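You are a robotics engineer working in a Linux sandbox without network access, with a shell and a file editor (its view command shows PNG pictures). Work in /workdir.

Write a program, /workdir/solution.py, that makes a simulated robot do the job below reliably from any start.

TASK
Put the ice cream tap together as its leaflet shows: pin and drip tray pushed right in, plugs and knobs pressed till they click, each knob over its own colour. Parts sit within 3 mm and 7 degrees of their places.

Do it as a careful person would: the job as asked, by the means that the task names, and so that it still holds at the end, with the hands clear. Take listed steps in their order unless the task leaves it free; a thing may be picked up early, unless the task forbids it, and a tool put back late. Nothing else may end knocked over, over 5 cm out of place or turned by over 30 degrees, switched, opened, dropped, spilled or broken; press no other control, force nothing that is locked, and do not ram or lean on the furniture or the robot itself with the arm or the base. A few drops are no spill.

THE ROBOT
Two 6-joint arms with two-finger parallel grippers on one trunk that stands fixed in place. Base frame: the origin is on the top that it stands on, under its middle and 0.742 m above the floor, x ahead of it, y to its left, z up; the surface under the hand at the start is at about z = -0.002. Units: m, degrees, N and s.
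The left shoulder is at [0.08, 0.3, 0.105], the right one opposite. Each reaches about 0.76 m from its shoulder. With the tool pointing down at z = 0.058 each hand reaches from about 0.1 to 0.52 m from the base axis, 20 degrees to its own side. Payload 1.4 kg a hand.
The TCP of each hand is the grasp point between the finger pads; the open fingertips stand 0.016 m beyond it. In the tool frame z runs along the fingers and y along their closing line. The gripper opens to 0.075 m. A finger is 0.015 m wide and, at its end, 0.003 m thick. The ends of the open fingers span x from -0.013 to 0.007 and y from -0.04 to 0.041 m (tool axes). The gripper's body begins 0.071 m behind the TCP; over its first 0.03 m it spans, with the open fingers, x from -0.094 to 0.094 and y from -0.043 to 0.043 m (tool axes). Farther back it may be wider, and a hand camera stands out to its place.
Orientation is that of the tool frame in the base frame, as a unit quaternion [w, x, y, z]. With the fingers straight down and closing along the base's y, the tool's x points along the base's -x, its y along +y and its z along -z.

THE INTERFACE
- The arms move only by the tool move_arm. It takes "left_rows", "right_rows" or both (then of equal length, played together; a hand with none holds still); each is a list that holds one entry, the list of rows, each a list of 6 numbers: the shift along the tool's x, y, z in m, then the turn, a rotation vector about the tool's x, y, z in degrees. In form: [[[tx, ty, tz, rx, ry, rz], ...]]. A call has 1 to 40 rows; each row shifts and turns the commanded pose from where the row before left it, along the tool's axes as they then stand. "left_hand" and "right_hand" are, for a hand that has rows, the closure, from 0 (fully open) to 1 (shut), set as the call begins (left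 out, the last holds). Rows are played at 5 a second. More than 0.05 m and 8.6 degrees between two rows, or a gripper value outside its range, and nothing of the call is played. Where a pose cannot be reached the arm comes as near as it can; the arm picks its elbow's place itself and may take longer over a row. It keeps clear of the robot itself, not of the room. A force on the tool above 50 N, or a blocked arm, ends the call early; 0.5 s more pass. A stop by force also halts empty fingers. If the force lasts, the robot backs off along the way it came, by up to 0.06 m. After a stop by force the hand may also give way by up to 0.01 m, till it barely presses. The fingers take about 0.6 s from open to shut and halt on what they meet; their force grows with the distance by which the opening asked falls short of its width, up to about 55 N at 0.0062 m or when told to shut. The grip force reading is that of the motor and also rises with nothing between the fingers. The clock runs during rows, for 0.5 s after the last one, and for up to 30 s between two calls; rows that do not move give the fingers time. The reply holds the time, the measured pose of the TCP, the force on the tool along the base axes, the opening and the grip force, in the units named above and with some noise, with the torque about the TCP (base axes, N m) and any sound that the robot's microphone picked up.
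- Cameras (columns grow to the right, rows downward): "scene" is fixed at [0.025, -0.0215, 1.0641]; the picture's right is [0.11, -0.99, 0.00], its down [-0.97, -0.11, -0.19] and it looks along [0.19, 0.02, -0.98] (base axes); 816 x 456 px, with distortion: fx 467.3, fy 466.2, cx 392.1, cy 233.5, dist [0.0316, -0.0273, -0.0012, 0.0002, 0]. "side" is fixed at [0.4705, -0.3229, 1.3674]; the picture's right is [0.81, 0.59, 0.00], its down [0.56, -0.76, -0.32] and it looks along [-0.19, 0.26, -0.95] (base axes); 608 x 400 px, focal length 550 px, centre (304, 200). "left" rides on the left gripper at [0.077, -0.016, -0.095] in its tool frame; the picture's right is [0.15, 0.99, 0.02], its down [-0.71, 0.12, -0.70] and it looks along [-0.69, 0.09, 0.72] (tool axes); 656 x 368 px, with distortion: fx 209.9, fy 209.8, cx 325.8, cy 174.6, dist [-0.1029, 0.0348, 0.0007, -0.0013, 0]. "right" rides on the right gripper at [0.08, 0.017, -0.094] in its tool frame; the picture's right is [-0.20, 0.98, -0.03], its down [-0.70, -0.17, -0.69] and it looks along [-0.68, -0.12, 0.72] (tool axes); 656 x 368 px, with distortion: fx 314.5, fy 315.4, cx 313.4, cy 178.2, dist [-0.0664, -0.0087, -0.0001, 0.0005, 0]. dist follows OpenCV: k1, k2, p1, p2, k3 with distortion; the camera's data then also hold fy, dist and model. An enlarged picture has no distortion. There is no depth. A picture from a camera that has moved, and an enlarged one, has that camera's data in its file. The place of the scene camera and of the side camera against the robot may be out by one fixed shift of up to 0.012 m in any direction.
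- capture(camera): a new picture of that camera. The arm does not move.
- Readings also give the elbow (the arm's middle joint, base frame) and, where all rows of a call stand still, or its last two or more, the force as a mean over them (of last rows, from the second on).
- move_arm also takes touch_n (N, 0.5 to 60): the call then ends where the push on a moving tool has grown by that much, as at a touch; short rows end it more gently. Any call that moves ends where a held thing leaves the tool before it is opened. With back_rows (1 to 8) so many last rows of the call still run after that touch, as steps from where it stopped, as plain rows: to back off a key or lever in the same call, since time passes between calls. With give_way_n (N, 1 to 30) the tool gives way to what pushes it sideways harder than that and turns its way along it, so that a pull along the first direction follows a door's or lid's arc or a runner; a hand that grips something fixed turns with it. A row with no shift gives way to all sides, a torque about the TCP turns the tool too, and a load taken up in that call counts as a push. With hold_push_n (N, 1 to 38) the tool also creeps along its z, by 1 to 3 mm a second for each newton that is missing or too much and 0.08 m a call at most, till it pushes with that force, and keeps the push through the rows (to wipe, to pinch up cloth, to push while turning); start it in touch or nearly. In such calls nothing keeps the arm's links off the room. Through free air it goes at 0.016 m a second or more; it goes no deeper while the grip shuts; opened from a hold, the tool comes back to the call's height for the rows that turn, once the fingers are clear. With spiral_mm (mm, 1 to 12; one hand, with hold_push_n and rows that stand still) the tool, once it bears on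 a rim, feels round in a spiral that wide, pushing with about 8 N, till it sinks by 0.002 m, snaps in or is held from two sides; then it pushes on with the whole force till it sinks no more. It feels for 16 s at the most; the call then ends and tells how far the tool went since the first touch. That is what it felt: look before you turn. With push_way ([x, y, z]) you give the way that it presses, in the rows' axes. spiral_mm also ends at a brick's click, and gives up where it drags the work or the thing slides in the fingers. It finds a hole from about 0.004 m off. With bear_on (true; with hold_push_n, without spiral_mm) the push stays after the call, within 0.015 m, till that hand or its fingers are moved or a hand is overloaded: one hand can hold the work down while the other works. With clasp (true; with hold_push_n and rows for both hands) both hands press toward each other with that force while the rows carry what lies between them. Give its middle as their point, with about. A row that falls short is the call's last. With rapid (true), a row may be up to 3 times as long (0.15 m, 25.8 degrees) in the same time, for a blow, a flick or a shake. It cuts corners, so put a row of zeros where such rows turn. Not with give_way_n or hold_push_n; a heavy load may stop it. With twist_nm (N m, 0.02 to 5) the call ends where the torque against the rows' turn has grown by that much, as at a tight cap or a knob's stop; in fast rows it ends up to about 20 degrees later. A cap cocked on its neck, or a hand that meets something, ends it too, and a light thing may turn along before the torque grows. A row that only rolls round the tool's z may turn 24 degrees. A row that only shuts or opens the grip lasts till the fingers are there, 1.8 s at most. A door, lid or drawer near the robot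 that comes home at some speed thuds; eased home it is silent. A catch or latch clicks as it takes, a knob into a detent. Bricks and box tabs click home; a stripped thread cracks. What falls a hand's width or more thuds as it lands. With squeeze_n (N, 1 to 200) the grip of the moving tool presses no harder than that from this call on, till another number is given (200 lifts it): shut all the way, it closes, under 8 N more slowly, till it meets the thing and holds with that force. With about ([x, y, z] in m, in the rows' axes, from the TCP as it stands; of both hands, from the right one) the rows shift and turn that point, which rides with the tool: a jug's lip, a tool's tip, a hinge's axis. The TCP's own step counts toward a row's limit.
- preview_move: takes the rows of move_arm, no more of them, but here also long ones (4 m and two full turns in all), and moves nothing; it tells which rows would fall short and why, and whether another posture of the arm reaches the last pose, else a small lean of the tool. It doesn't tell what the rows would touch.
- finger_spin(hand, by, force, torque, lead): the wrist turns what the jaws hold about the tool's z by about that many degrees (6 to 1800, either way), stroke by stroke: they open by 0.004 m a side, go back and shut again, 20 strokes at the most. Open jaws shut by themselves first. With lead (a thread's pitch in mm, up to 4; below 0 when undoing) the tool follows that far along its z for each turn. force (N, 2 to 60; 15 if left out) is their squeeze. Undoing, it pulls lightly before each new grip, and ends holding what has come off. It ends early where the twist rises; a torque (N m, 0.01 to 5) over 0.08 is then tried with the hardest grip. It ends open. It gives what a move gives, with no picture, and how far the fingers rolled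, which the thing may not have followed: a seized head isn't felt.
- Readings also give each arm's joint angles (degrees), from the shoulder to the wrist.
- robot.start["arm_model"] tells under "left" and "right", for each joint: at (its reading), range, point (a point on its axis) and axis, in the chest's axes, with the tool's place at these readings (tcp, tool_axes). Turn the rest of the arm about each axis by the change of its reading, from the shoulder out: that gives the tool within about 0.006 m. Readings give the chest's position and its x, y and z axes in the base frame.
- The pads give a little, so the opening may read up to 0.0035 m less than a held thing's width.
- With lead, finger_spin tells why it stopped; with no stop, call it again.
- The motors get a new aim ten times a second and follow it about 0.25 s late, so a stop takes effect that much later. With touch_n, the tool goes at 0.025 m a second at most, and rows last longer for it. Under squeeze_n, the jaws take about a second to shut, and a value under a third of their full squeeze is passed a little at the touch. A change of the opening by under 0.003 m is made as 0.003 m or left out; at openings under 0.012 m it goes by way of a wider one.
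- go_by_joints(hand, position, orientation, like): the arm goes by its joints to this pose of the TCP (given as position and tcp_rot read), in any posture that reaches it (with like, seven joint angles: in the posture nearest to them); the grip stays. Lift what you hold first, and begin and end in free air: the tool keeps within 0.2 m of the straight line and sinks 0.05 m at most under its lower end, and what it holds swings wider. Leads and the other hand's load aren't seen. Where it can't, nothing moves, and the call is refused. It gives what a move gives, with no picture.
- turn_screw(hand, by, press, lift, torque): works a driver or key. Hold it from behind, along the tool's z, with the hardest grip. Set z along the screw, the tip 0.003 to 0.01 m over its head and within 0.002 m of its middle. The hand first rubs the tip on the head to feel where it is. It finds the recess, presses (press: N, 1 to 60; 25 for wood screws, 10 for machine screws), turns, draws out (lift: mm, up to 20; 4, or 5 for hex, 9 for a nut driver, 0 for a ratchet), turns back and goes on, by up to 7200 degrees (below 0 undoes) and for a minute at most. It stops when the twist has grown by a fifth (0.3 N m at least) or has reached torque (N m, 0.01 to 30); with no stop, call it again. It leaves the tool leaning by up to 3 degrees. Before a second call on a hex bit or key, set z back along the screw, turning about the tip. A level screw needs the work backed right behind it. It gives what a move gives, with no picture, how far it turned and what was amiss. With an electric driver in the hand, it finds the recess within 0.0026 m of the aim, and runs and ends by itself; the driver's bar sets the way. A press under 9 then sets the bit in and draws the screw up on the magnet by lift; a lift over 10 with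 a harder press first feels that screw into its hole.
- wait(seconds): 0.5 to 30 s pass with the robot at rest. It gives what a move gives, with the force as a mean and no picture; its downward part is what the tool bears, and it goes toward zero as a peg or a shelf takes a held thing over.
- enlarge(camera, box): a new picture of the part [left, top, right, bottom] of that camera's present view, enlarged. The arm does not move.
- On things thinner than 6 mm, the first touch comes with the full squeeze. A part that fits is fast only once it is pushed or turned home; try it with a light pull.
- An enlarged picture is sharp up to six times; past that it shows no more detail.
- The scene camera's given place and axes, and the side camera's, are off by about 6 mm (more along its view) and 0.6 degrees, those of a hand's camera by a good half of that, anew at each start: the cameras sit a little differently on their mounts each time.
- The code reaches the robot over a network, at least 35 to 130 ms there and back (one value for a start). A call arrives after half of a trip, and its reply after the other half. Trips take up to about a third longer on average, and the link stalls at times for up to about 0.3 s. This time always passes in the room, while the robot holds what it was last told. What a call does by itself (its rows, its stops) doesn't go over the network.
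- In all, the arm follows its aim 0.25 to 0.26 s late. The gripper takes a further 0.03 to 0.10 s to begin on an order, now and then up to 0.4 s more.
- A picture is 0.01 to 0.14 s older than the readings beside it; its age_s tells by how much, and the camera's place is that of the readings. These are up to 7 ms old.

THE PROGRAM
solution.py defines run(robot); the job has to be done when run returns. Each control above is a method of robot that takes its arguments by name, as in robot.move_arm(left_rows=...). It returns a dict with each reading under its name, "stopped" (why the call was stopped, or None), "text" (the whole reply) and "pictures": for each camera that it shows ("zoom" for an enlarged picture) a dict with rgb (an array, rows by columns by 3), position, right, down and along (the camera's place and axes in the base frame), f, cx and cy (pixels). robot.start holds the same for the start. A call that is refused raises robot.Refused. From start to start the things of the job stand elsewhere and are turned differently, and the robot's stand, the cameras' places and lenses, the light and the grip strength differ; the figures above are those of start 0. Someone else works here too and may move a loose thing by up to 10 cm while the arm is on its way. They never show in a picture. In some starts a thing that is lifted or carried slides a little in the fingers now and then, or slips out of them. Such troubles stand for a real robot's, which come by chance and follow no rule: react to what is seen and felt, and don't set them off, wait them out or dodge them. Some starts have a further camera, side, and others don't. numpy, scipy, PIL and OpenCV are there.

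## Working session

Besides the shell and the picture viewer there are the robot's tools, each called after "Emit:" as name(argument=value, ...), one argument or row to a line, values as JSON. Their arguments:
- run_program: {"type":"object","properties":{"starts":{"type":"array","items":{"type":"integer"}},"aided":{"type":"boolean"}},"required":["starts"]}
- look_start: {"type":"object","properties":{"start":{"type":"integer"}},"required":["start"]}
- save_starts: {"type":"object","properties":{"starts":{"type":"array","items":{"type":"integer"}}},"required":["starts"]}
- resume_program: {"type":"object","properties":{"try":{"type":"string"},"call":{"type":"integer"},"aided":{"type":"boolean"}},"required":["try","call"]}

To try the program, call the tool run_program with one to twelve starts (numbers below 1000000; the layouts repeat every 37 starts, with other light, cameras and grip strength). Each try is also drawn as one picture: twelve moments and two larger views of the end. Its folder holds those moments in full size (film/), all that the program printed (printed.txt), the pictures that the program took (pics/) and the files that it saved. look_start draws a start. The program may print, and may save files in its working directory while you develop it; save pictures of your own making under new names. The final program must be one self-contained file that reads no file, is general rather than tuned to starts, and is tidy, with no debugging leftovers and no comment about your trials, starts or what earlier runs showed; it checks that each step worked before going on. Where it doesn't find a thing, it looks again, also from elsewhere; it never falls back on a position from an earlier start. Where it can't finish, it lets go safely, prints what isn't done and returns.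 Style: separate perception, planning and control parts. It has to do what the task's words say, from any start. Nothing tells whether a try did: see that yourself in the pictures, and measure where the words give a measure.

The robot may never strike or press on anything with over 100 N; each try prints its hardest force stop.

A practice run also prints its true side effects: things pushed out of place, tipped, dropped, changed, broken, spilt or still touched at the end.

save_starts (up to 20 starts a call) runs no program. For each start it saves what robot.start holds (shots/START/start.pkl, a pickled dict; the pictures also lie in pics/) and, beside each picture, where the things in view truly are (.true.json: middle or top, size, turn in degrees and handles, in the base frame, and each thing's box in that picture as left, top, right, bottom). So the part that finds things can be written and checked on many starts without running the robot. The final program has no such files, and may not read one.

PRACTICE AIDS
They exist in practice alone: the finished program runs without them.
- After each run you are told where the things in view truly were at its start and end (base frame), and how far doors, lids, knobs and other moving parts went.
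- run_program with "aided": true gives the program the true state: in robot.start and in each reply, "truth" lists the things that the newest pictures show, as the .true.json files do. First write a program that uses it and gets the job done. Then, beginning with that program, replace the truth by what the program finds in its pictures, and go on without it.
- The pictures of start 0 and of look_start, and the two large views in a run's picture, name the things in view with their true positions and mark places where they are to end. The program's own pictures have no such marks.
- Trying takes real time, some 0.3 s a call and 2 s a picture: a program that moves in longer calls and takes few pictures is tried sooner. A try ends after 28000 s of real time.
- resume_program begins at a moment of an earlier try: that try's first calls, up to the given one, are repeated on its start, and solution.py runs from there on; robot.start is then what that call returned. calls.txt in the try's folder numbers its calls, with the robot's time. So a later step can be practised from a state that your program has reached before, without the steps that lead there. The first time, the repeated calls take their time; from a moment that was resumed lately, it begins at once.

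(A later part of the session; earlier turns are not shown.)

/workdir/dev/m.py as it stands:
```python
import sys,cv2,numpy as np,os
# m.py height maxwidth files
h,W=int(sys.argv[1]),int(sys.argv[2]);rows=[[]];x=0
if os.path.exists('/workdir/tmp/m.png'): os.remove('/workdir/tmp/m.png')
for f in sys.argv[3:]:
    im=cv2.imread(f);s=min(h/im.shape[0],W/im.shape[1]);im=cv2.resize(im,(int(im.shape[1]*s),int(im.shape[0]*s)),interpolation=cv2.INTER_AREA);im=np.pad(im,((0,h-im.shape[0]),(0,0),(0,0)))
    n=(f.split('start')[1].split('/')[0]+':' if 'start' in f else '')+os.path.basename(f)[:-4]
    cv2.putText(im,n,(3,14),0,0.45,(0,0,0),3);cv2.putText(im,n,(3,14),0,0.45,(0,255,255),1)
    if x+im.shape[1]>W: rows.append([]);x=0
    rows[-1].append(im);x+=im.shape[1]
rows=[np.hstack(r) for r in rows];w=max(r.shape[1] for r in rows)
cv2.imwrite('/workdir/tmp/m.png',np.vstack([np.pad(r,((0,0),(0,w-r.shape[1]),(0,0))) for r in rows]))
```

```bash
cd /workdir && cat src/h_planning.py
```

```text
from g_world import *

# ======================================================================================
# Planning: free space and ways through it
# ======================================================================================

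# Balls (x, y, z, radius) in the tool's frame that cover a finger, with y from its pad, and the hand.
FINGER_BALLS = MM * np.array(
    [(4, 1.4, 13, 3), (-4, 1.4, 13, 3), (-6.5, 1.7, 11, 3), (4, 2, 7, 3), (-11, 2, 6, 3)]
    + [(x, 2.5, 0, 5.5) for x in (2, -6, -14)] + [(x, 4, -10, 5.5) for x in (2, -10, -22)]
    + [(x, 7, -22, 9) for x in (0, -15, -30)] + [(x, 10, -34, 9) for x in (0, -20, -43)]
    + [(x, 13, -47, 14) for x in (-4, -30, -56)] + [(x, 14, -64, 21) for x in (-9, -44, -78)]
    + [(-18, 3, -5, 5.5), (-28, 5, -16, 5.5), (-37, 8.5, -28, 9), (-50, 11, -40, 9)])
HAND_BALLS = MM * np.array(
    [(x, y, -80, 21) for x in (-11, -46, -82) for y in (-32, 0, 32)]
    + [(-44, 0, z, 38) for z in (-120, -150, -185)] + [(-85, y, -104, 21) for y in (-14, 14)]
    + [(15, 0, -122, 21), (48, 0, -117, 21)])
POLE = np.array([(0.024, 0, 0), (-0.27, 0, 0.7)])
CRUISE_HEIGHT, CRUISE_GAP, WIDE_OPEN = 0.10, 20 * MM, 0.075
PARK = np.array([25, -25, 0, 75, 0, 0]) * DEG


def balls_of(arm, q, width, load=None, as_read=False):
    """Centres and radii of the balls that cover fingers, hand, forearm and load, for postures (n, 6)."""
    errors = arm.errors * (not as_read)
    camera = np.append(apply(arm.bracket, -12 * MM * EZ), 21 * MM)
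    finger = FINGER_BALLS + [0, width / 2, 0, 0]
    held = np.zeros((0, 4)) if load is None else np.column_stack([load, np.full(len(load), 3 * MM)])
    hand = np.vstack([finger, finger * [1, -1, 1, 1], HAND_BALLS, camera, held])
    tool, joints, axes = arm.kinematics.chain(q + arm.bend(q, errors))
    wrist, motor = joints[:, 4], joints[:, 4] + 56 * MM * axes[:, 4]
    forearm = [joints[:, 3] + share * (joints[:, 2] - joints[:, 3]) for share in (0, 0.25, 0.5, 0.75, 1)]
    centres = np.concatenate([apply_each(tool, hand[:, :3]), np.stack([motor, wrist, *forearm], 1)], 1)
    return apply(arm.foot(errors), centres), np.r_[hand[:, 3], 44 * MM, [55 * MM] * 6]


def self_gaps(arm, q, centres, radii):
    """The least gap from these balls to the own upper arm, both arms' feet, the other shoulder and the camera pole."""
    base, joints = arm.kinematics.base, arm.kinematics.chain(q)[1]
    upper = distance_to_line(centres[:, :-6], joints[:, 1:2], joints[:, 2:3]) - 0.048 - radii[:-6]
    folded = np.stack([centres[..., 0], np.abs(centres[..., 1]), centres[..., 2]], -1)
    beyond_feet = np.abs(folded - np.abs(base) * [1, 1, 0])
    fixed = np.min([np.linalg.norm(np.maximum(beyond_feet - FOOT, 0), axis=-1) - 0.003,
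                    distance_to_line(centres, base * [1, -1, 1], base * [1, -1, 2.5]) - 0.11,
                    distance_to_line(centres, *POLE) - 0.038], 0)
    return np.minimum(upper.min(1), (fixed - radii).min(1))


def load_of(arm, scale):
    return apply(arm.held.in_hand, arm.held.kind.cover * scale * MM) if arm.held else None


def distance_to_line(points, start, end):
    run = end - start
    share = np.clip(((points - start) * run).sum(-1, keepdims=True) / (run * run).sum(-1, keepdims=True), 0, 1)
    return np.linalg.norm(points - start - share * run, axis=-1)


def joint_path(postures, step=1.5 * DEG):
    """Postures in even, small steps along straight legs in joint space."""
    legs = [np.linspace(a, b, int(norm(b - a) / step) + 2)[1:] for a, b in zip(postures, postures[1:])]
    return np.vstack([postures[:1]] + legs)


class Space:
    """Tells how far an arm is from the things on the table, from itself and from the other arm.
    The gaps err on the safe side; `leeway` takes so much of that off the arm, and `trim` off the clutter."""

    FAR = 35 * MM

    def __init__(self, world, without=None, leeway=0.0, trim=0.0):
        self.table, self.leeway, self.mishaps = world.table, leeway, world.mishaps
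        self.heights = world.heights(without, trim)
        if world.overview is None and world.tap_known:
            self.heights = np.maximum(self.heights, self.feared(world))
        cells = np.argwhere(self.heights > 0)
        tops = self.heights[tuple(cells.T)]
        counts = np.maximum((tops - cv2.erode(self.heights, disc(1))[tuple(cells.T)]) / CELL, 1).astype(int)
        depths = np.arange(counts.sum()) - np.repeat(np.cumsum(counts) - counts, counts)
        skin = np.repeat(place_of(cells, self.table) + EZ * tops[:, None], counts, 0) - EZ * CELL * depths[:, None]
        self.tree, self.balls, self.closeness = cKDTree(skin, balanced_tree=False), [], 0.0

    @staticmethod
    def feared(world):
        """Heights to keep above while there is no map: a leaflet may lean beside the tap or behind it."""
        x, y, _ = apply(inverse(world.calibration.tap), place_of(np.moveaxis(np.indices(MAP_SHAPE), 0, -1), 0)).T
        return np.clip(2.2 * (x - np.where(np.abs(y) < 0.13, 0.09, -0.04)), 0, LEAFLET_HEIGHT).T * (x.T < 0.26)

    def beside(self, arm, postures, load):
        """This space with the other arm in it, in all these postures: as it is, and as it reads."""
        space = copy.copy(self)
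        space.balls = []
        for as_read in (False, True):
            centres, radii = balls_of(arm, np.array(postures), WIDE_OPEN, None if as_read else load, as_read)
            upper = arm.kinematics.base + np.linspace(0, 0.8, 5)[:, None] * (centres[:, -1:] - arm.kinematics.base)
            centres, radii = np.concatenate([centres, upper], 1), np.append(radii, radii[-5:])
            space.balls.append((centres.reshape(-1, 3), np.tile(radii, len(centres))))
        return space

    def gaps(self, arm, q, width, load=None, floor=0.0):
        """The least gap for each of the postures (n, 6). Fingertips may come close to the table."""
        centres, radii = balls_of(arm, q, width, load)
        heights = centres[..., 2] - self.table
        gaps = (heights - radii - floor) * np.where((radii < 6 * MM) & (floor == 0), 3, 1)
        gaps[heights < self.heights[cell_of(centres)]] = -0.01
        read = balls_of(arm, q, WIDE_OPEN, as_read=True)
        own = np.minimum(self_gaps(arm, q, centres, radii) + 5 * MM, self_gaps(arm, q, *read)) + self.leeway
        least = np.minimum(gaps.min(1), own).clip(max=self.FAR)
        for radius in np.unique(radii)[::-1]:
            live = least > 0
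            near = self.tree.query(centres[live][:, radii == radius], distance_upper_bound=radius + self.FAR, eps=0.05)[0]
            least[live] = np.minimum(least[live], near.min(1) - radius + min(self.leeway, radius / 2))
        return np.minimum(least, self.from_other_arm(arm, q, load)) if self.balls else least

    def from_other_arm(self, arm, q, load):
        """The robot itself keeps the arms well apart by their readings."""
        gaps = []
        for as_read, (others, sizes) in enumerate(self.balls):
            centres, radii = balls_of(arm, q, WIDE_OPEN, None if as_read else load, as_read)
            near = np.min([cKDTree(others[sizes == size]).query(centres, distance_upper_bound=size + 0.14)[0] - size
                           for size in np.unique(sizes)], 0)
            gaps.append((near - radii).min(1) - (0.042 if as_read else 0.012))
        return np.min(gaps, 0) + self.closeness

    def costs(self, arm, tools, width, load=None):
        """How awkward it is to go through each series of tool poses (poses, ..., 4, 4); inf where impossible.
        Postures like those in which the present step has already failed count as awkward."""
        flat = tools.reshape(len(tools), -1, 4, 4)
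        costs = np.full(flat.shape[1], np.inf)
        extremes = np.array([(-0.095, 0, -0.05), (0, 0.05, -0.07), (0, -0.05, -0.07), arm.bracket[:3, 3]])
        live = np.flatnonzero((flat[..., 2, :3] @ extremes.T + flat[..., 2, 3:]).min((0, 2)) > self.table)
        q, room = arm.joints_for(flat[:, live], 1)
        room = np.minimum(room, 80 * DEG - np.abs(q[..., 4])).min(0)
        live, q, room = live[room > 2 * DEG], q[:, room > 2 * DEG], room[room > 2 * DEG]
        if len(live):
            gap = np.full(len(live), np.inf)
            for postures in q:
                gap[gap > 0] = np.minimum(gap[gap > 0], self.gaps(arm, postures[gap > 0], width, load))
            costs[live] = np.where(gap > 0.5 * MM, 5 * np.exp(-gap / 0.004) + np.exp(-gap / 0.012), np.inf)
            costs[live] += 3 * np.exp(-room / (4 * DEG))
            for posture in [posture for owner, posture in self.mishaps if owner is arm]:
                costs[live] += 3 * np.exp(-((q - posture) ** 2).sum(2).min(0) / (25 * DEG) ** 2)
        return costs.reshape(tools.shape[1:-2])

    def cruising_gaps(self, arm, q, width, load):
        solved, room = arm.kinematics.solve(arm.kinematics.forward(q))
        sound = (np.abs(solved - q).max(1) < 1e-3) & (room > 0)
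        return np.where(sound, self.gaps(arm, q, width, load, CRUISE_HEIGHT - CRUISE_GAP), -1.0)

    def climb(self, arm, q, width, load):
        """Postures up from q till the hand is well clear, leaning no more than it must. The way is straight up
        unless a slant passes things by more."""
        tool, rises = arm.tool_at(q), np.arange(0.015, 0.25, 0.015)[:, None, None]
        leans = Rotation.from_rotvec(np.outer(np.arange(0, 70, 2) * DEG, np.cross(level(q[0]), EZ))).as_matrix()
        enough, best = min(self.gaps(arm, q[None], width, load)[0] - 2 * MM, 8 * MM), (-np.inf, None)
        for slant in [0 * EZ, *(0.5 * ring(q[0] + np.arange(3, 9) * math.pi / 3))]:
            postures, room = arm.joints_for(pose(leans @ tool[:3, :3], tool[:3, 3] + EZ * rises + slant * (rises - 0.015)))
            path = np.array([q] + [row[free.argmax()] for row, free in zip(postures, room > 2 * DEG) if free.any()])
            lacks = np.minimum(self.cruising_gaps(arm, path, width, load) - CRUISE_GAP - 3 * MM, 0)
            path = path[:lacks.argmax() + 1]
            merit = lacks.max() + 3 * min(self.gaps(arm, path, width, load).min() - enough, 0)
            if merit > best[0] + 2 * MM:
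                best = merit, path
            if merit > -3 * MM:
                break
        return best[1]

    def route(self, arm, start, goal, width, load=None):
        """Postures that lead from start to goal: up, across and down. None where there is no way."""
        up, down = (self.climb(arm, q, width, load) for q in (start, goal))
        ends, chance = np.array([up[-1], down[-1]]), np.random.default_rng(0)
        needed = min(CRUISE_GAP, self.cruising_gaps(arm, ends, width, load).min() - 3 * MM)
        if needed < 2 * MM:
            return None
        vias = ends[0] + chance.random((150, 1)).round(1) * (ends[1] - ends[0])
        detours = chance.normal([0, -12, -14, 0, 0, 0], [14, 12, 14, 18, 18, 30], (150, 6)) * DEG
        vias += detours * chance.uniform(0.2, 1.8, (150, 1))
        vias = vias[np.abs(vias[:, 4]) < 75 * DEG]
        nodes = np.vstack([ends, vias[self.cruising_gaps(arm, vias, width, load) > needed + 8 * MM]])
        lengths = np.linalg.norm((nodes[:, None] - nodes) * [1, 1, 1, 0.6, 0.6, 0.4], axis=2) + 0.3
        passed = set()
        for _ in range(150):
            before, legs = dijkstra(lengths, indices=1, return_predecessors=True)[1], [0]
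            while legs[-1] not in (1, -9999):
                legs.append(before[legs[-1]])
            if legs[-1] != 1:
                break
            for a, b in set(zip(legs, legs[1:])) - passed:
                if self.cruising_gaps(arm, joint_path(nodes[[a, b]], 2 * DEG), width, load).min() > needed:
                    passed.add((a, b))
                else:
                    lengths[a, b] = lengths[b, a] = 0
            if passed >= set(zip(legs, legs[1:])):
                return up[1:], np.vstack([nodes[legs[1:]], down[-2:1:-1]]), down[:-1][1::-1]
        return None


# ======================================================================================
# Planning: looks, grasps and pushes
# ======================================================================================


def plan_looks(space, arm, points, blockers, dislike, distances=(0.2, 0.25, 0.32, 0.42)):
    """Postures from which the hand's camera sees these points, the best first. `dislike` rates lines of sight."""
    mount = arm.mount()
    gaze = mount[:3, :3] @ unit([0, -0.28, 1])
    facing, dip, distance, roll = np.meshgrid(np.arange(0, 360, 15) * DEG, np.arange(20, 90, 13) * DEG, distances,
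                                              np.arange(-180, 180, 22.5) * DEG, indexing='ij')
    axes = tool_axes(facing, math.pi / 2 - dip) @ rot_about(2, roll) @ rot_between(gaze, EZ)
    axes, distance = axes.reshape(-1, roll.shape[-1], 3, 3), distance[..., 0].ravel()
    sights = axes[:, 0] @ gaze
    eyes = points.mean(0) - sights * distance[:, None]
    q, room = arm.joints_for(pose(axes, eyes[:, None] - axes @ mount[:3, 3]), 1)
    costs = np.where((room > 4 * DEG) & (np.abs(q[..., 4]) < 70 * DEG), 0.25 * np.linalg.norm(q - arm.q, axis=-1), np.inf)
    costs += (dislike(sights) + 5 * distance)[:, None]
    rated = []
    for k in np.argsort(costs.min(1))[:np.isfinite(costs.min(1)).sum()]:
        if len(rated) >= 3 and costs[k].min() > sorted(cost for cost, _ in rated)[2]:
            break
        rolls = np.isfinite(costs[k])
        gaps = space.cruising_gaps(arm, q[k, rolls], arm.width, None)
        if gaps.max() > CRUISE_GAP + 3 * MM:
            hidden = first_hit(blockers, eyes[k], points - eyes[k]) < 0.99
            for centres, radii in space.balls[:1]:
                hidden |= (distance_to_line(centres, eyes[k], points[:, None]) < radii * (radii > 0.03)).any(1)
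            totals = np.where(gaps > CRUISE_GAP + 3 * MM, costs[k, rolls] - 20 * gaps, np.inf)
            rated.append((totals.min() + 5 * hidden.mean(), q[k, rolls][totals.argmin()]))
    return [posture for _, posture in sorted(rated, key=lambda pair: pair[0])[:3]]


def plan_peek(space, arm, hover, points, width):
    """A pose close to the one over a grasp, from which the hand's camera sees these points."""
    lens, mount = arm.lens, arm.mount()
    back, up, lean = map(np.ravel, np.meshgrid(np.arange(0, 0.13, 0.02), [0, 0.02, 0.045], np.arange(-30, 11, 10) * DEG))
    turned = hover @ pose(rot_about(1, -lean))
    peeks = shift(np.outer(back, unit(np.cross(EZ, hover[:3, 1]))) + np.outer(up, EZ)) @ turned
    local = apply_each(inverse(peeks @ mount), points)
    flat = local[..., :2] / np.maximum(local[..., 2:], 1e-3)
    unseen = (flat[..., 1] < max(0.06 - lens['cy'] / lens['f'], -0.7)) | (flat[..., 1] > 0.02) | (np.abs(flat[..., 0]) > 0.8)
    halfway = np.array([blend(hover, peek, 0.5) for peek in peeks])
    costs = space.costs(arm, np.array([peeks, halfway]), width) + 4 * unseen.mean(1) + 8 * (back + up) + np.abs(lean)
    return peeks[costs.argmin()] if np.isfinite(costs.min()) else hover


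def unlike(sights_so_far, dip=45 * DEG):
    """Dislike of lines of sight that are close to earlier ones, or far from this steepness."""
    def dislike(sights):
        alike = np.max([np.zeros(len(sights))] + [(sights @ earlier) ** 2 for earlier in sights_so_far], 0)
        return 3 * alike ** 2 + 2 * (np.arcsin(-sights[:, 2]) - dip) ** 2
    return dislike


def grasps_of(kind, scale):
    """Tool poses in a part's frame: (ways to hold it, turns of the part that look the same, 4, 4)."""
    facings = {TRAY: [-90, 90], LEVER: range(0, 360, 15)}.get(kind, [0])
    leans = {TRAY: range(-30, 41, 10), VALVE: range(-100, 101, 10), LEVER: range(-90, 91, 15),
             PIN: range(-130, 131, 10)}.get(kind, range(-180, 180, 10))
    ways = np.array([pose(tool_axes(facing * DEG, lean * DEG), grip * scale * MM)
                     for grip in kind.grips for facing in facings for lean in leans])
    return kind.turns @ (ways @ inverse(PINCH))[:, None]


def backed_off(tools, distance):
    """Tool poses raised out of a grasp without moving along the closing line."""
    closing = tools[..., :3, 1]
    return shift(unit(EZ - closing * closing[..., 2:] - 0.3 * tools[..., :3, 2]) * distance) @ tools


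HOVER, ROOMY = 0.04, 10 * MM


def grip_costs(space, arm, stages, width, margin):
    """The cost of the tool poses in `stages` with `margin` to spare on each side of something so wide,
    and of the first of them with the fingers shut on it."""
    costs = space.costs(arm, np.array(stages), width + 2 * margin)
    free = np.isfinite(costs)
    costs[free] = np.maximum(costs[free], space.costs(arm, stages[0][None, free], width))
    return costs


def table_costs(space, arm, tools, width, margin=ROOMY):
    """The cost of gripping something on the table in each of these poses."""
    slant = np.abs(tools[..., 2, 1])
    costs = np.full(slant.shape, np.inf)
    upright = tools[slant < 0.3]
    costs[slant < 0.3] = grip_costs(space, arm, [upright, backed_off(upright, HOVER)], width, margin)
    return costs + 12 * slant ** 2 + 1 + tools[..., 2, 2]


STANDOFF = 15


def seat_costs(world, space, arm, seat, grasps):
    """The cost of taking a part into its seat in each of these grasps. The hand's camera should see it go in."""
    last = world.seat_frame(seat, seat.release) @ grasps
    stages = [last, backed_off(last, 0.02), world.seat_frame(seat, seat.entry + STANDOFF) @ grasps]
    if seat.entry - seat.release > 30:
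        stages.append(world.seat_frame(seat, (seat.entry + seat.release) / 2) @ grasps)
    space = copy.copy(space)
    space.leeway += 8 * MM * (seat.kind is TRAY)
    costs = grip_costs(space, arm, stages, seat.kind.width * world.scale * MM, ROOMY / 2)
    free = np.isfinite(costs)
    mouth = world.seat_frame(seat, seat.entry + 4)
    middle = apply(mouth, (seat.lead + np.clip(seat.kind.middle - seat.lead, -12, 12)) * world.scale * MM)
    eyes = (mouth @ grasps[free] @ arm.mount())[:, :3, 3]
    costs[free] += 1.5 * (first_hit(world.blockers(arm.held), middle, eyes - middle) < 1)
    return costs + 0.5 * (1 + last[..., 2, 2]) + 3 * last[..., 2, 1] ** 2


def plan_seating(world, arm, seat):
    """Of the held part's poses in the hand that look the same, the one in which it is best seated, or None."""
    options = arm.held.in_hand @ inverse(arm.held.kind.turns)
    for leeway in (0, 2 * MM):
        costs = seat_costs(world, Space(world, leeway=leeway), arm, seat, inverse(options))
        if np.isfinite(costs.min()):
            return options[costs.argmin()]
    return None


def stopovers(world, space, kind, count=6):
    """Poses in which a part may be put down on roomy, bare places near the arms, with the risk of each."""
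    taken = world.covered | (space.heights > 0)
    room = ndimage.distance_transform_edt(~taken) * CELL - min(kind.radius, 30) * MM
    places = place_of(np.moveaxis(np.indices(MAP_SHAPE), 0, -1), world.table)
    reaches = np.array([np.linalg.norm((places - arm.kinematics.base)[..., :2], axis=2) for arm in world.arms])
    merit = np.minimum(room, 0.06) - 0.15 * np.maximum(reaches.max(0), 0.38)
    merit[(room < 0.01) | (reaches.min(0) < 0.17) | (reaches.min(0) > 0.46)] = -np.inf
    options = []
    while count and np.isfinite(merit.max()):
        spot = places.reshape(-1, 3)[merit.argmax()]
        merit[np.linalg.norm(places - spot, axis=2) < 0.07] = -np.inf
        poses = [(kind.resting(rest, spot, yaw, world.scale), 2.0 * (kind is PLUG and rest == 1))
                 for rest in range(len(kind.rests)) for yaw in kind.yaws(rest, 36 * DEG)]
        poses = [option for option in poses if not taken[cell_of(apply(option[0], kind.cover * world.scale * MM))].any()]
        options, count = options + poses, count - bool(poses)
    return options


def plan_put_down(world, arm, frames):
    """The tool's pose that puts the held part into the easiest of these poses on the table, or None.
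    Where the hand cannot, the part is let go a little higher or askew."""
    part, space = arm.held, Space(world)
    upright = (frames[:, None] @ part.kind.turns @ inverse(part.in_hand)).reshape(-1, 4, 4) @ PINCH
    for tilt, lift in itertools.product((0, 15, -15, 30, -30, 50, -50, 90, -90), (0, 4 * MM, 8 * MM)):
        tools = upright @ pose(rot_about(1, tilt * DEG)) @ inverse(PINCH)
        if tilt:
            tools[:, 2, 3] += world.table - apply_each(tools, load_of(arm, world.scale))[..., 2].min(1)
        costs = table_costs(space, arm, shift((lift + 2 * MM) * EZ) @ tools, arm.width)
        if np.isfinite(costs.min()):
            return shift(lift * EZ) @ tools[costs.argmin()]
    return None


class Transfer:
    """One pick and where it leads: to a seat, or first to one of some poses on the table to be grasped afresh.
    The part is `width` wide in the grasp, and the fingers come with `margin` to spare on each side."""

    def __init__(self, cost, part, seat, arm, grasp, stopover, width, margin=ROOMY):
        self.cost, self.part, self.seat, self.arm, self.grasp, self.stopover = cost, part, seat, arm, grasp, stopover
        self.width, self.margin = width, margin


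# Ever bolder ways to get at a part: the trim and the leeway of the space (mm), and how far askew (degrees)
# and off the part's middle (mm) the fingers come.
TIGHT_FITS = ((0, 0, 0, 0), (4, 2, 0, 0), (4, 2, 12, 0), (8, 3, 0, 0), (8, 3, 0, 3), (8, 4, 12, 0), (8, 4, 24, 0),
              (8, 5, 0, 7), (10, 8, 0, 3), (10, 8, 12, 3), (10, 8, 0, 8), (10, 8, 24, 7),
              (14, 12, 0, 8), (14, 12, 24, 8), (14, 18, 12, 0))


def plan_rescue(world, part, seat):
    """The first move for a part that lies too tightly for a useful grasp: any grasp that gets it to a roomy place.
    If need be, the fingers turn or shift the part as they meet it."""
    kind, size = part.kind, world.scale * MM
    families = [(grasps_of(kind, world.scale).reshape(-1, 4, 4), kind.width * size)]
    length, flat, middle = np.ptp(kind.skin[:, 2]) * size, part.frame, part.middle(world.scale)
    if kind is VALVE:
        families.append((kind.twin(world.scale) @ families[0][0], kind.width * size))
    if abs(part.frame[2, 2]) < 0.5 and kind.fold == ROUND:
        flat = turned_about(flat, rot_between(flat[:3, 2], flat[:3, 2] * [1, 1, 0]), middle)
        families.append((shift(-EZ * size * (40 if kind is VALVE else 4)) @ families[0][0], kind.width * size))
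        if length < 0.05:
            axes = rot_about(2, np.arange(0, 360, 5) * DEG)[:, None] @ rot_about(0, np.array([-90, 90]) * DEG)
            families.append((pose(axes.reshape(-1, 3, 3), EZ * length / 2) @ inverse(PINCH), length))
    frames = [frame for frame, risk in stopovers(world, Space(world), kind) if not risk]
    for trim, leeway, askew, aside in TIGHT_FITS:
        space, options = Space(world, part, leeway * MM, trim * MM), []
        for (grasps, width), arm, turn, side, lift, margin in itertools.product(
                families, world.arms, {askew, -askew}, {aside, -aside}, (0, 4 * MM), (5 * MM, ROOMY)[:1 if aside else 2]):
            tools = shift(lift * EZ) @ turned_about(flat, rot_about(2, turn * DEG), middle) @ grasps @ shift(side * MM * EY)
            spare = margin + 0.011 * askew * DEG
            costs = table_costs(space, arm, tools, width, spare) + (lift > 0) + (margin < ROOMY)
            grasp = inverse(part.frame) @ tools[costs.argmin()]
            options.append(Transfer(costs.min(), part, seat, arm, grasp, frames, width, spare))
        best = min(options, key=lambda option: option.cost)
        if np.isfinite(best.cost):
            return [best]
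    return []


def plan_transfers(world, seats, detour):
    """For seats of one kind, the first moves of the best ways to fill them. A stopover costs `detour`.
    Grasps like those in which the part has already been tried count as awkward."""
    kind, scale = seats[0].kind, world.scale
    grasps, parts = grasps_of(kind, scale), world.loose(kind)
    space, width = Space(world, parts[0] if len(parts) == 1 else None), kind.width * scale * MM
    picks = np.array([[table_costs(Space(world, part), arm, part.frame @ grasps, width) for arm in world.arms]
                      for part in parts])
    onward = np.array([[[seat_costs(world, space, arm, seat, grasps).min(1)] for arm in world.arms] for seat in seats])
    if np.isinf(onward).all():
        return []
    for arm, grasp in world.tried:
        onward[:, world.arms.index(arm)] += 3 * np.exp(-5 * ((grasps - grasp) ** 2).sum((2, 3)).min(1))
    stops = [None]

    def best_transfers():
        totals = picks.min(3)[:, None, :, None] + onward
        transfers = []
        for i, j in zip(*linear_sum_assignment(np.minimum(totals.min((2, 3, 4)), 99))):
            hand, stop, way = np.unravel_index(totals[i, j].argmin(), totals.shape[2:])
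            grasp = grasps[way, picks[i, hand, way].argmin()]
            transfers.append(Transfer(totals[i, j].min(), parts[i], seats[j], world.arms[hand], grasp, stops[stop], width))
        return transfers

    options = stopovers(world, space, kind) if max(t.cost for t in best_transfers()) > detour + 2 else []
    if options:
        stops += [[frame] for frame, _ in options]
        tools = np.array(stops[1:])[:, None] @ grasps
        tolls = detour + np.array([risk for _, risk in options])
        there = np.array([table_costs(space, arm, tools, width).min(2) for arm in world.arms])
        left = tolls + (there + onward).min((1, 3))
        again = (there + left[:, None, :, None]).min(2, keepdims=True)
        left = np.minimum(left, tolls + (there + again).min((1, 3)))
        onward = np.concatenate([onward, there + left[:, None, :, None]], 2)
    possible = [transfer for transfer in best_transfers() if np.isfinite(transfer.cost)]
    return possible or plan_rescue(world, parts[0], seats[0])


FINGERTIPS = MM * corners((-5.9, -2.7, 16), (7, 2.7, 16))[::2]


def plan_push(world, part, point, way, length):
    """The arm, the pose of its fingers at the first touch and their opening, for pushing a point along a way.
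    The fingers are shut, but for the tray, which runs straight only when pushed at two points."""
    space, best = Space(world, part), (np.inf, None, None)
    if part.kind is TRAY:
        facings, leans = np.meshgrid([0, math.pi], np.arange(10, 71, 5) * DEG)
        axes, width = tool_axes(heading(way) + facings, leans * np.cos(facings)).reshape(-1, 3, 3), 0.065
    else:
        tilt, side, roll = (a.ravel() * DEG for a in np.meshgrid(range(0, 66, 5), range(0, 360, 20), range(0, 360, 30)))
        across = np.cross(way, EZ if abs(way[2]) < 0.9 else EX)
        axes = np.column_stack([across, np.cross(way, across), way]) @ rot_about(2, side) @ rot_about(1, tilt)
        axes, width = axes @ rot_about(2, roll), 0.0
    tips = FINGERTIPS @ np.swapaxes(axes, 1, 2)
    foremost = np.exp((tips @ way) / MM)
    touch = (tips * foremost[..., None]).sum(1) / foremost.sum(1, keepdims=True)
    tools = pose(axes, point - touch)
    stages = np.array([shift(way * ahead) @ tools for ahead in (length, -0.015)])
    whole = Space(world)
    for arm in world.arms:
        costs = space.costs(arm, stages, width)
        live = np.flatnonzero(np.isfinite(costs))
        if len(live):
            q = arm.joints_for(tools[live], 1)[0]
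            _, joints, hinges = arm.kinematics.chain(q)
            levers = np.cross(hinges[:, 3:], point - joints[:, 3:]) @ way
            totals = costs[live] + (100 if way[2] else 30) * (levers ** 2).sum(1) + 0.1 * np.abs(q[:, 5])
            totals += whole.costs(arm, stages[1:, live], width)
            totals[arm.joints_for(shift(way * (length + 0.03)) @ tools[live], 1)[1] < 0] = np.inf
            best = min(best, (totals.min(), arm, tools[live[totals.argmin()]]), key=lambda option: option[0])
    return *best[1:], width
```

```bash
cd /workdir && cat src/f_table.py
```

```text
from e_calibration import *

# ======================================================================================
# Perception: a map of the table, and the parts on it
# ======================================================================================

CELL, MAP_CORNER, MAP_SHAPE = 2.5 * MM, np.array([-0.2, -0.9]), (420, 720)
LEAFLET_WIDTH, LEAFLET_HEIGHT = 0.43, 0.28


def cell_of(points):
    cells = np.clip(np.round((points[..., :2] - MAP_CORNER) / CELL).astype(int), 0, np.array(MAP_SHAPE) - 1)
    return cells[..., 0], cells[..., 1]


def place_of(cells, height):
    flat = MAP_CORNER + CELL * np.asarray(cells, float)
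    return np.concatenate([flat, np.full(flat.shape[:-1] + (1,), height)], -1)


def disc(radius):
    steps = np.arange(-int(radius), int(radius) + 1)
    return (np.hypot(steps[:, None], steps) <= radius).astype(np.uint8)


def footprint(points, margin=0.0):
    mask = np.zeros(MAP_SHAPE, np.uint8)
    hull = cv2.convexHull(np.round((points[:, 1::-1] - MAP_CORNER[::-1]) / CELL * 16).astype(np.int32))
    cv2.fillConvexPoly(mask, hull, 1, shift=4)
    return cv2.dilate(mask, disc(margin / CELL)) > 0


def from_above(view, image, height):
    """An image with the view's outline, laid on the map at that height."""
    back, zoom = inverse(view.camera.frame), np.array(image.shape[1::-1]) / view.size
    lens = np.diag([*(view.focal * zoom), 1])
    lens[:2, 2] = (view.centre + 0.5) * zoom - 0.5
    plane = np.column_stack([back[:3, 1] * CELL, back[:3, 0] * CELL, apply(back, [*MAP_CORNER, height])])
    return cv2.warpPerspective(image, lens @ plane, MAP_SHAPE[::-1], flags=cv2.WARP_INVERSE_MAP | cv2.INTER_NEAREST)


class Part:
    """A part of the tap: on the table, in a hand or in its seat."""

    def __init__(self, kind, frame, support=1.0, evidence=0.0):
        self.kind, self.frame, self.support, self.evidence = kind, frame, support, evidence
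        self.seat, self.in_hand = None, None

    def node(self, scale, spread=None):
        return Node(self.frame, spread, self.kind.shapes, scale, traced=spread is not None)

    def skin(self, scale):
        return apply(self.frame, self.kind.skin * scale * MM)

    def middle(self, scale):
        return apply(self.frame, self.kind.middle * scale * MM)


def find_boards(points, table, tap):
    """The lower and upper corners of the boards (leaflets) that lean back side by side and face about as the tap does."""
    boards = []
    headings, slopes = np.meshgrid(heading(tap[:3, 0]) + np.arange(-15, 16, 1.0) * DEG, np.arange(56, 76, 2.5) * DEG)
    normals = (ring(headings) - EZ / np.tan(slopes)[..., None]).reshape(-1, 3)
    points = points - table * EZ
    for _ in range(7):
        high = points[points[:, 2] > 0.02]
        votes = np.array([np.bincount(np.clip(high @ n / 0.004, 0, 249).astype(int), minlength=250) for n in normals])
        votes[:, [0, -1]] = 0
        best, offset = np.unravel_index(ndimage.uniform_filter1d(votes * 1.0, 3).argmax(), votes.shape)
        back, slope, offset = level(headings.flat[best]), math.tan(slopes.flat[best]), (offset + 0.5) * 0.004
        along, behind = np.cross(EZ, back), points @ normals[best] - offset
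        strips = np.round(points @ along / 0.005).astype(int) + 300
        counts = np.bincount(strips[(np.abs(behind) < 0.008) & (points[:, 2] > 0.035)], minlength=600)
        runs, _ = ndimage.label(ndimage.binary_closing(ndimage.binary_opening(counts >= 5, [1] * 2), [1] * 10))
        run = np.flatnonzero(runs == np.bincount(runs, counts * (runs > 0)).argmax())
        run = np.sort(run[np.argsort(np.abs((run - 300) * 0.005 - tap[:3, 3] @ along))[:int(LEAFLET_WIDTH / 0.005)]])
        within = (strips >= run[0] - 3) & (strips <= run[-1] + 3)
        on_it = points[within & (np.abs(behind) < 0.008), 2]
        if runs.any() and (on_it > 0.06).sum() > 60 and ((on_it > 0.02) & (on_it < 0.06)).sum() > 60 and len(run) > 24:
            ends = (run[[0, -1]] + [-301, -299]) * 0.005
            far = int(ends.sum() > 0)
            ends[far] += (2 * far - 1) * max(LEAFLET_WIDTH - np.ptp(ends), 0)
            if all(abs(other[0].mean(0) @ along - ends.mean()) > 0.7 * LEAFLET_WIDTH for other in boards):
                boards.append(np.array([[back * (offset + z / slope) + along * end + EZ * (table + z) for end in ends]
                                        for z in (0, LEAFLET_HEIGHT)]))
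            points = points[np.abs(points @ along - ends.mean()) > LEAFLET_WIDTH / 2 + 0.01]
        else:
            points = points[~within | (np.abs(behind) > 0.008)]
    return boards


class Overview:
    """What a set of views says about each place on the table. Boards seen before are kept unless they show again."""

    def __init__(self, views, tap, table, boards, once_bare):
        self.views, self.table, self.blockers = views, table, [tap]
        self.small = [cv2.resize(view.rgb, None, fx=0.5, fy=0.5, interpolation=cv2.INTER_AREA) for view in views]
        self.clear = [self.unblocked(view, small) for view, small in zip(views, self.small)]
        self.agreement, self.surface = self.sweep()
        cells = np.argwhere((self.agreement > 0.22) & ~footprint(apply(tap.frame, skin_of(tap.shapes) * MM), 0.03))
        cloud = place_of(cells, table) + EZ * self.surface[tuple(cells.T)][:, None]
        self.boards = find_boards(cloud, table, tap.frame)
        self.boards += [old for old in boards if all(norm((old - new).mean((0, 1))) > 0.2 for new in self.boards)]
        for board in self.boards:
            face = np.vstack([board[0], board[1, ::-1]]) / MM
            self.blockers.append(Node(np.eye(4), shapes=[Prism(face, face - 5 * EZ, None)], traced=False))
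        self.clear = [self.unblocked(view, small) for view, small in zip(views, self.small)]
        self.plain = [self.plain_grey(small) * clear for small, clear in zip(self.small, self.clear)]
        self.seen, votes = self.count(self.clear, 0), self.count(self.plain, 0)
        bare = ndimage.binary_opening((votes >= 1) & (votes >= 0.26 * self.seen), disc(1.5))
        labels, _ = ndimage.label(bare)
        self.bare = bare & (np.bincount(labels.ravel())[labels] * CELL ** 2 > 0.07 ** 2)
        self.once_bare = self.bare | once_bare

    def unblocked(self, view, small):
        coarse = np.moveaxis(np.mgrid[2:view.size[1]:4, 2:view.size[0]:4], 0, -1)[..., ::-1]
        rays = view.rays(coarse).reshape(-1, 3)
        clear = np.isinf(first_hit(view.gripper + self.blockers, view.camera.frame[:3, 3], rays)) & (rays[:, 2] < -0.3)
        return cv2.erode(cv2.resize(clear.reshape(coarse.shape[:2]).astype(np.uint8), small.shape[1::-1]), disc(3.2))

    @staticmethod
    def plain_grey(small):
        smooth, grey = cv2.GaussianBlur(small, (0, 0), 0.6), small.mean(2)
        slope = np.hypot(*(cv2.Sobel(np.log(smooth + 20), -1, k, 1 - k) for k in (0, 1))).max(2) / 8
        plain = (slope < 0.028) & (np.linalg.norm(tint_of(smooth), axis=2) < 0.15) & (grey > 0.4 * np.percentile(grey, 70))
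        return cv2.morphologyEx(plain.astype(np.uint8), cv2.MORPH_OPEN, disc(3.2))

    def count(self, images, height):
        return sum(from_above(view, image, self.table + height) for view, image in zip(self.views, images))

    def sweep(self):
        """For each place, how well the views' fine detail agrees at the best height, and that height."""
        details = []
        for small, clear in zip(self.small, self.clear):
            logs = np.log(small + 30)
            detail = cv2.GaussianBlur(logs, (0, 0), 0.7) - cv2.GaussianBlur(logs, (0, 0), 2.25)
            detail /= np.sqrt(cv2.GaussianBlur((detail ** 2).sum(2), (0, 0), 2.5) + 0.03 ** 2)[..., None]
            details.append(np.dstack([detail * clear[..., None], clear]).astype(np.float32))
        best, surface = np.zeros((2,) + MAP_SHAPE, np.float32)
        for height in np.arange(0, 0.22, 0.004):
            total, squares = np.zeros((2,) + MAP_SHAPE + (4,), np.float32)
            for view, detail in zip(self.views, details):
                laid = from_above(view, detail, self.table + height)
                total += laid
                cv2.accumulateSquare(laid, squares)
            pairs = total * total - squares
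            score = cv2.blur(cv2.transform(pairs, np.float32([[1, 1, 1, 0]])) / (pairs[..., 3] + 6), (7, 7))
            surface[score > best] = height
            best = np.maximum(best, score)
        return best, surface

    def hull(self, tables):
        """For each place, the height of the lowest line of sight over it to one of these pixels."""
        heights = np.full(MAP_SHAPE, 0.12, np.float32)
        for height in np.arange(0.115, 0, -0.005):
            heights[self.count(tables, height) >= 1] = height
        return heights

    def heights(self, explained):
        """How high the things may be that are not explained: each no higher than the lowest line of
        sight over it to bare table. Shadows and tape hide no more table than they cover, and are left
        out. Also gives the places that are not bare."""
        onto_bare = [self.bare[cell_of(view.on_level(np.moveaxis(np.indices(clear.shape), 0, -1)[..., ::-1] * 2 + 0.5,
                                                     self.table))] * clear for view, clear in zip(self.views, self.clear)]
        heights = self.hull([cv2.dilate(plain * bare, disc(1)) for plain, bare in zip(self.plain, onto_bare)])
        clutter = ndimage.binary_opening(~self.bare & ~explained & (self.seen >= 2), disc(2.3))
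        breadth = cv2.dilate(ndimage.distance_transform_edt(clutter).astype(np.float32) * CELL, disc(10))
        relief = cv2.dilate(cv2.blur((heights - self.hull(onto_bare)) * clutter, (5, 5)), disc(10))
        self.relief = relief  # DEV
        heights = np.minimum(heights, 3.5 * breadth - 0.015) * ((relief > 0.007) | (breadth > 0.028))
        heights = np.maximum(heights, self.surface * (self.agreement > 0.4))
        heights = cv2.medianBlur((heights * clutter * (heights > 0.021)).astype(np.float32), 5)
        for board in self.boards:
            cells = np.argwhere(footprint(board.reshape(4, 3), 5 * MM))
            rise = (board[1, 0] - board[0, 0]) * [1, 1, 0]
            heights[tuple(cells.T)] = 0.02 + LEAFLET_HEIGHT * (place_of(cells, 0) - board[0, 0]) @ rise / (rise @ rise)
        return heights, ~(self.bare | explained)

    @staticmethod
    def glitter(small):
        logs = np.log(small.mean(2) + 20)
        detail = cv2.blur(np.abs(logs - cv2.GaussianBlur(logs, (0, 0), 2)), (5, 5))
        return ramp(detail, 0.015, 0.06) * ramp(np.linalg.norm(tint_of(small), axis=2), 0.3, 0.15)

    def share(self, test, heights):
        """The share of views in which each place passes a test, at each of these heights."""
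        images = [(test(small) * clear).astype(np.float32) for small, clear in zip(self.small, self.clear)]
        return np.array([self.count(images, z) / (self.count(self.clear, z) + 0.7) for z in heights])

    def leads(self, kind, taken):
        """Places outside those taken where a part of this kind may lie, the likeliest first.
        Places that were bare before count for more."""
        if kind.colour in TINTS:
            share = self.share(lambda small: likeness(small, kind.colour), [0.012])[0]
        elif kind.colour == 'black':
            share = self.share(lambda small: ramp(small.max(2) / np.percentile(small, 70), 0.6, 0.4), [0.01])[0]
        else:
            shares = self.share(self.glitter, [0.008, 0.02, 0.035, 0.05])
            share = shares.min(0) + 0.3 * shares[:2].min(0)
        share = (share * ~taken).astype(np.float32)
        inner, outer = {TRAY: (20, 70), LEVER: (3, 20)}.get(kind, (5, 25))
        peak = cv2.GaussianBlur(share, (0, 0), inner * MM / CELL) - cv2.GaussianBlur(share, (0, 0), outer * MM / CELL)
        newly_covered = ndimage.binary_opening(self.once_bare & ~self.bare & ~taken, disc(2.3))
        peak *= 1 + 2 * cv2.GaussianBlur(newly_covered.astype(np.float32), (0, 0), 2)
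        near_bare = ndimage.distance_transform_edt(~self.once_bare) * CELL < outer * MM + 0.015
        cells = np.argwhere((peak == cv2.dilate(peak, disc(7))) & (peak > 0.12) & near_bare & ~taken)
        return place_of(cells[np.argsort(-peak[tuple(cells.T)])], self.table)


def resting_spread(frame, slide, turn, sink=1.0 * MM, tilt=0.5 * DEG):
    """The spread of a part that may slide and turn on the table."""
    return np.kron(np.eye(2), frame[:3, :3].T) @ np.diag([slide, slide, sink, tilt, tilt, turn])


def open_views(views, point, radius, blockers):
    """The views that show most of a ball, the sharpest first."""
    points, rated = point + np.vstack([ring(np.arange(8) * math.pi / 4), 0 * EZ]) * radius, []
    for view in views:
        eye = view.camera.frame[:3, 3]
        shown = view.shows(view.project(points)) & (first_hit(view.gripper + blockers, eye, points - eye) > 1)
        if shown.mean() > 0.6:
            rated.append((shown.mean() ** 3 * view.focal / norm(point - eye), view))
    return [view for _, view in sorted(rated, key=lambda pair: -pair[0])]


def match_part(kind, views, place, radius, scale, blockers, rests):
    """The part of this kind that best explains the views near a place on the table."""
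    middle = kind.resting(0, place, 0, scale) @ shift(kind.middle * scale * MM)
    radius += 0.025 * (kind is TRAY) + 0.015 * (kind is LEVER and len(rests) > 1)
    reach = 10 * MM if kind is TRAY else 3 * MM
    matchers = [Matcher(view, middle[:3, 3], radius, 1.3 * kind.radius * MM, 1.2 * MM) for view in views]
    guesses = []
    for rest in rests:
        for yaw in kind.yaws(rest, min(15 * DEG, 6 / kind.radius)):
            node = Node(kind.resting(rest, place, yaw, scale), shapes=kind.shapes, scale=scale)
            found = [matcher.best(node, blockers) for matcher in matchers]
            guesses.append((sum(score for score, _ in found), node.frame, found))
    parts = []
    for _, frame, found in sorted(guesses, key=lambda guess: -guess[0])[:max(4, len(rests))]:
        centre = apply(frame, kind.middle * scale * MM)
        view, (_, move) = max(zip(views, found), key=lambda pair: pair[1][0])
        frame = shift(view.on_level(view.project(centre + move), centre[2]) - centre) @ frame
        parts.append(refine_part(Part(kind, frame), views, scale, blockers, reach))
    best = max(parts, key=lambda part: part.evidence)
    twin = refine_part(Part(kind, best.frame @ kind.twin(scale)), views, scale, blockers, reach)
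    match_part.all = parts, twin  # DEV
    better = twin.evidence > best.evidence + 20 * len(views) * (kind is VALVE and best.frame[2, 2] > 0.5)
    return twin if better and twin.skin(scale)[:, 2].min() > place[2] - 9 * MM else best


def refine_part(part, views, scale, blockers, reach):
    node = part.node(scale, resting_spread(part.frame, 10 * MM, 20 * DEG))
    for view in views:
        view.anchor(0.8 * MM if len(views) > 1 else 0.0)
    fit(views, [node] + blockers, reach, 0.4 * MM)
    for view in views:
        view.anchor()
    return Part(part.kind, node.frame, node.support, node.evidence)


def find_parts(overview, kind, wanted, scale, taken, rests):
    """Parts of a kind outside the places that are taken, the surest first."""
    found, tried = [], taken.copy()
    for place in overview.leads(kind, taken)[:wanted + 17]:
        views = open_views(overview.views, place + 0.012 * EZ, min(kind.radius, 40) * MM, overview.blockers)[:3]
        if len(views) >= 2 and not tried[cell_of(place)]:
            part = match_part(kind, views, place, (12 + 0.15 * kind.radius) * MM, scale, overview.blockers, rests)
            if part.support > 0.3 and tried[cell_of(apply(part.frame, kind.cover * scale * MM))].mean() < 0.2:
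                found.append(part)
                tried |= footprint(part.skin(scale), 4 * MM)
        if sum(part.support > 0.5 for part in found) >= wanted:
            break
    return sorted(found, key=lambda part: -part.support)
```

```bash
cd /workdir && python3 dev/m.py 440 1600 runs/031_start29/film/07_* runs/031_start29/film/08_* runs/031_start29/film/09_* runs/031_start29/film/10_*; awk '$2>900 && $2<1200' runs/031_start29/calls.txt | grep -n enlarge | head -60 | awk '{printf "%s@%s ", $1,$2}'
```

```text
1:594@900.1 2:595@900.2 5:598@908.4 14:607@919.3 19:612@933.0 35:628@952.2 48:641@966.3 53:646@982.2 54:647@982.2 62:655@989.7 63:656@989.7 99:692@1024.1 100:693@1024.2 106:699@1032.6 107:700@1032.6 112:705@1045.6 113:706@1045.6 126:719@1058.2 127:720@1058.2 130:723@1066.6 143:736@1081.0 147:740@1090.2 166:759@1116.8 176:769@1128.2 182:775@1146.8 183:776@1146.8 188:781@1153.0 189:782@1153.1 199:792@1168.2 200:793@1168.2 206:799@1174.9 207:800@1175.0 213:806@1190.8 214:807@1190.8 
```

View /workdir/tmp/m.png

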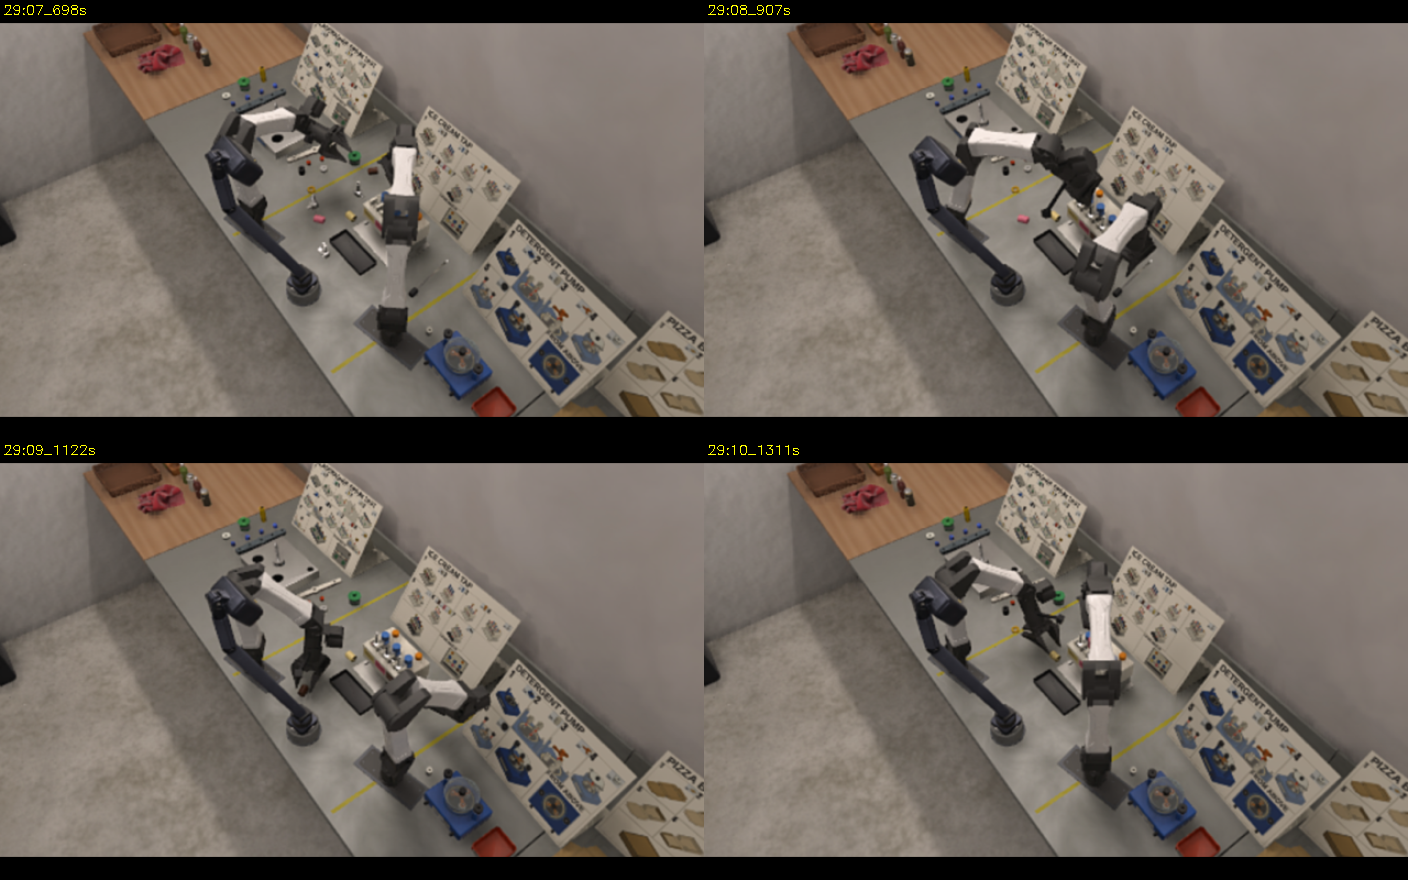

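```bash
cd /workdir && python3 - <<'E'
import cv2,glob,numpy as np
fs=sorted(glob.glob('runs/031_start29/film/*.png'))
ims=[cv2.imread(f) for f in fs]
print(ims[0].shape)
out=[]
for f,im in zip(fs,ims):
    c=im[100:400,330:640].copy()
    c=cv2.resize(c,None,fx=1.25,fy=1.25)
    for x in range(0,400,50): cv2.line(c,(x,0),(x,400),(0,255,0),1)
    cv2.putText(c,f.split('/')[-1],(3,14),0,0.5,(0,255,255),1)
    out.append(c)
cv2.imwrite('tmp/m.png',np.vstack([np.hstack(out[i:i+4]) for i in (0,4,8)]))
E
```

```text
(400, 640, 3)
```

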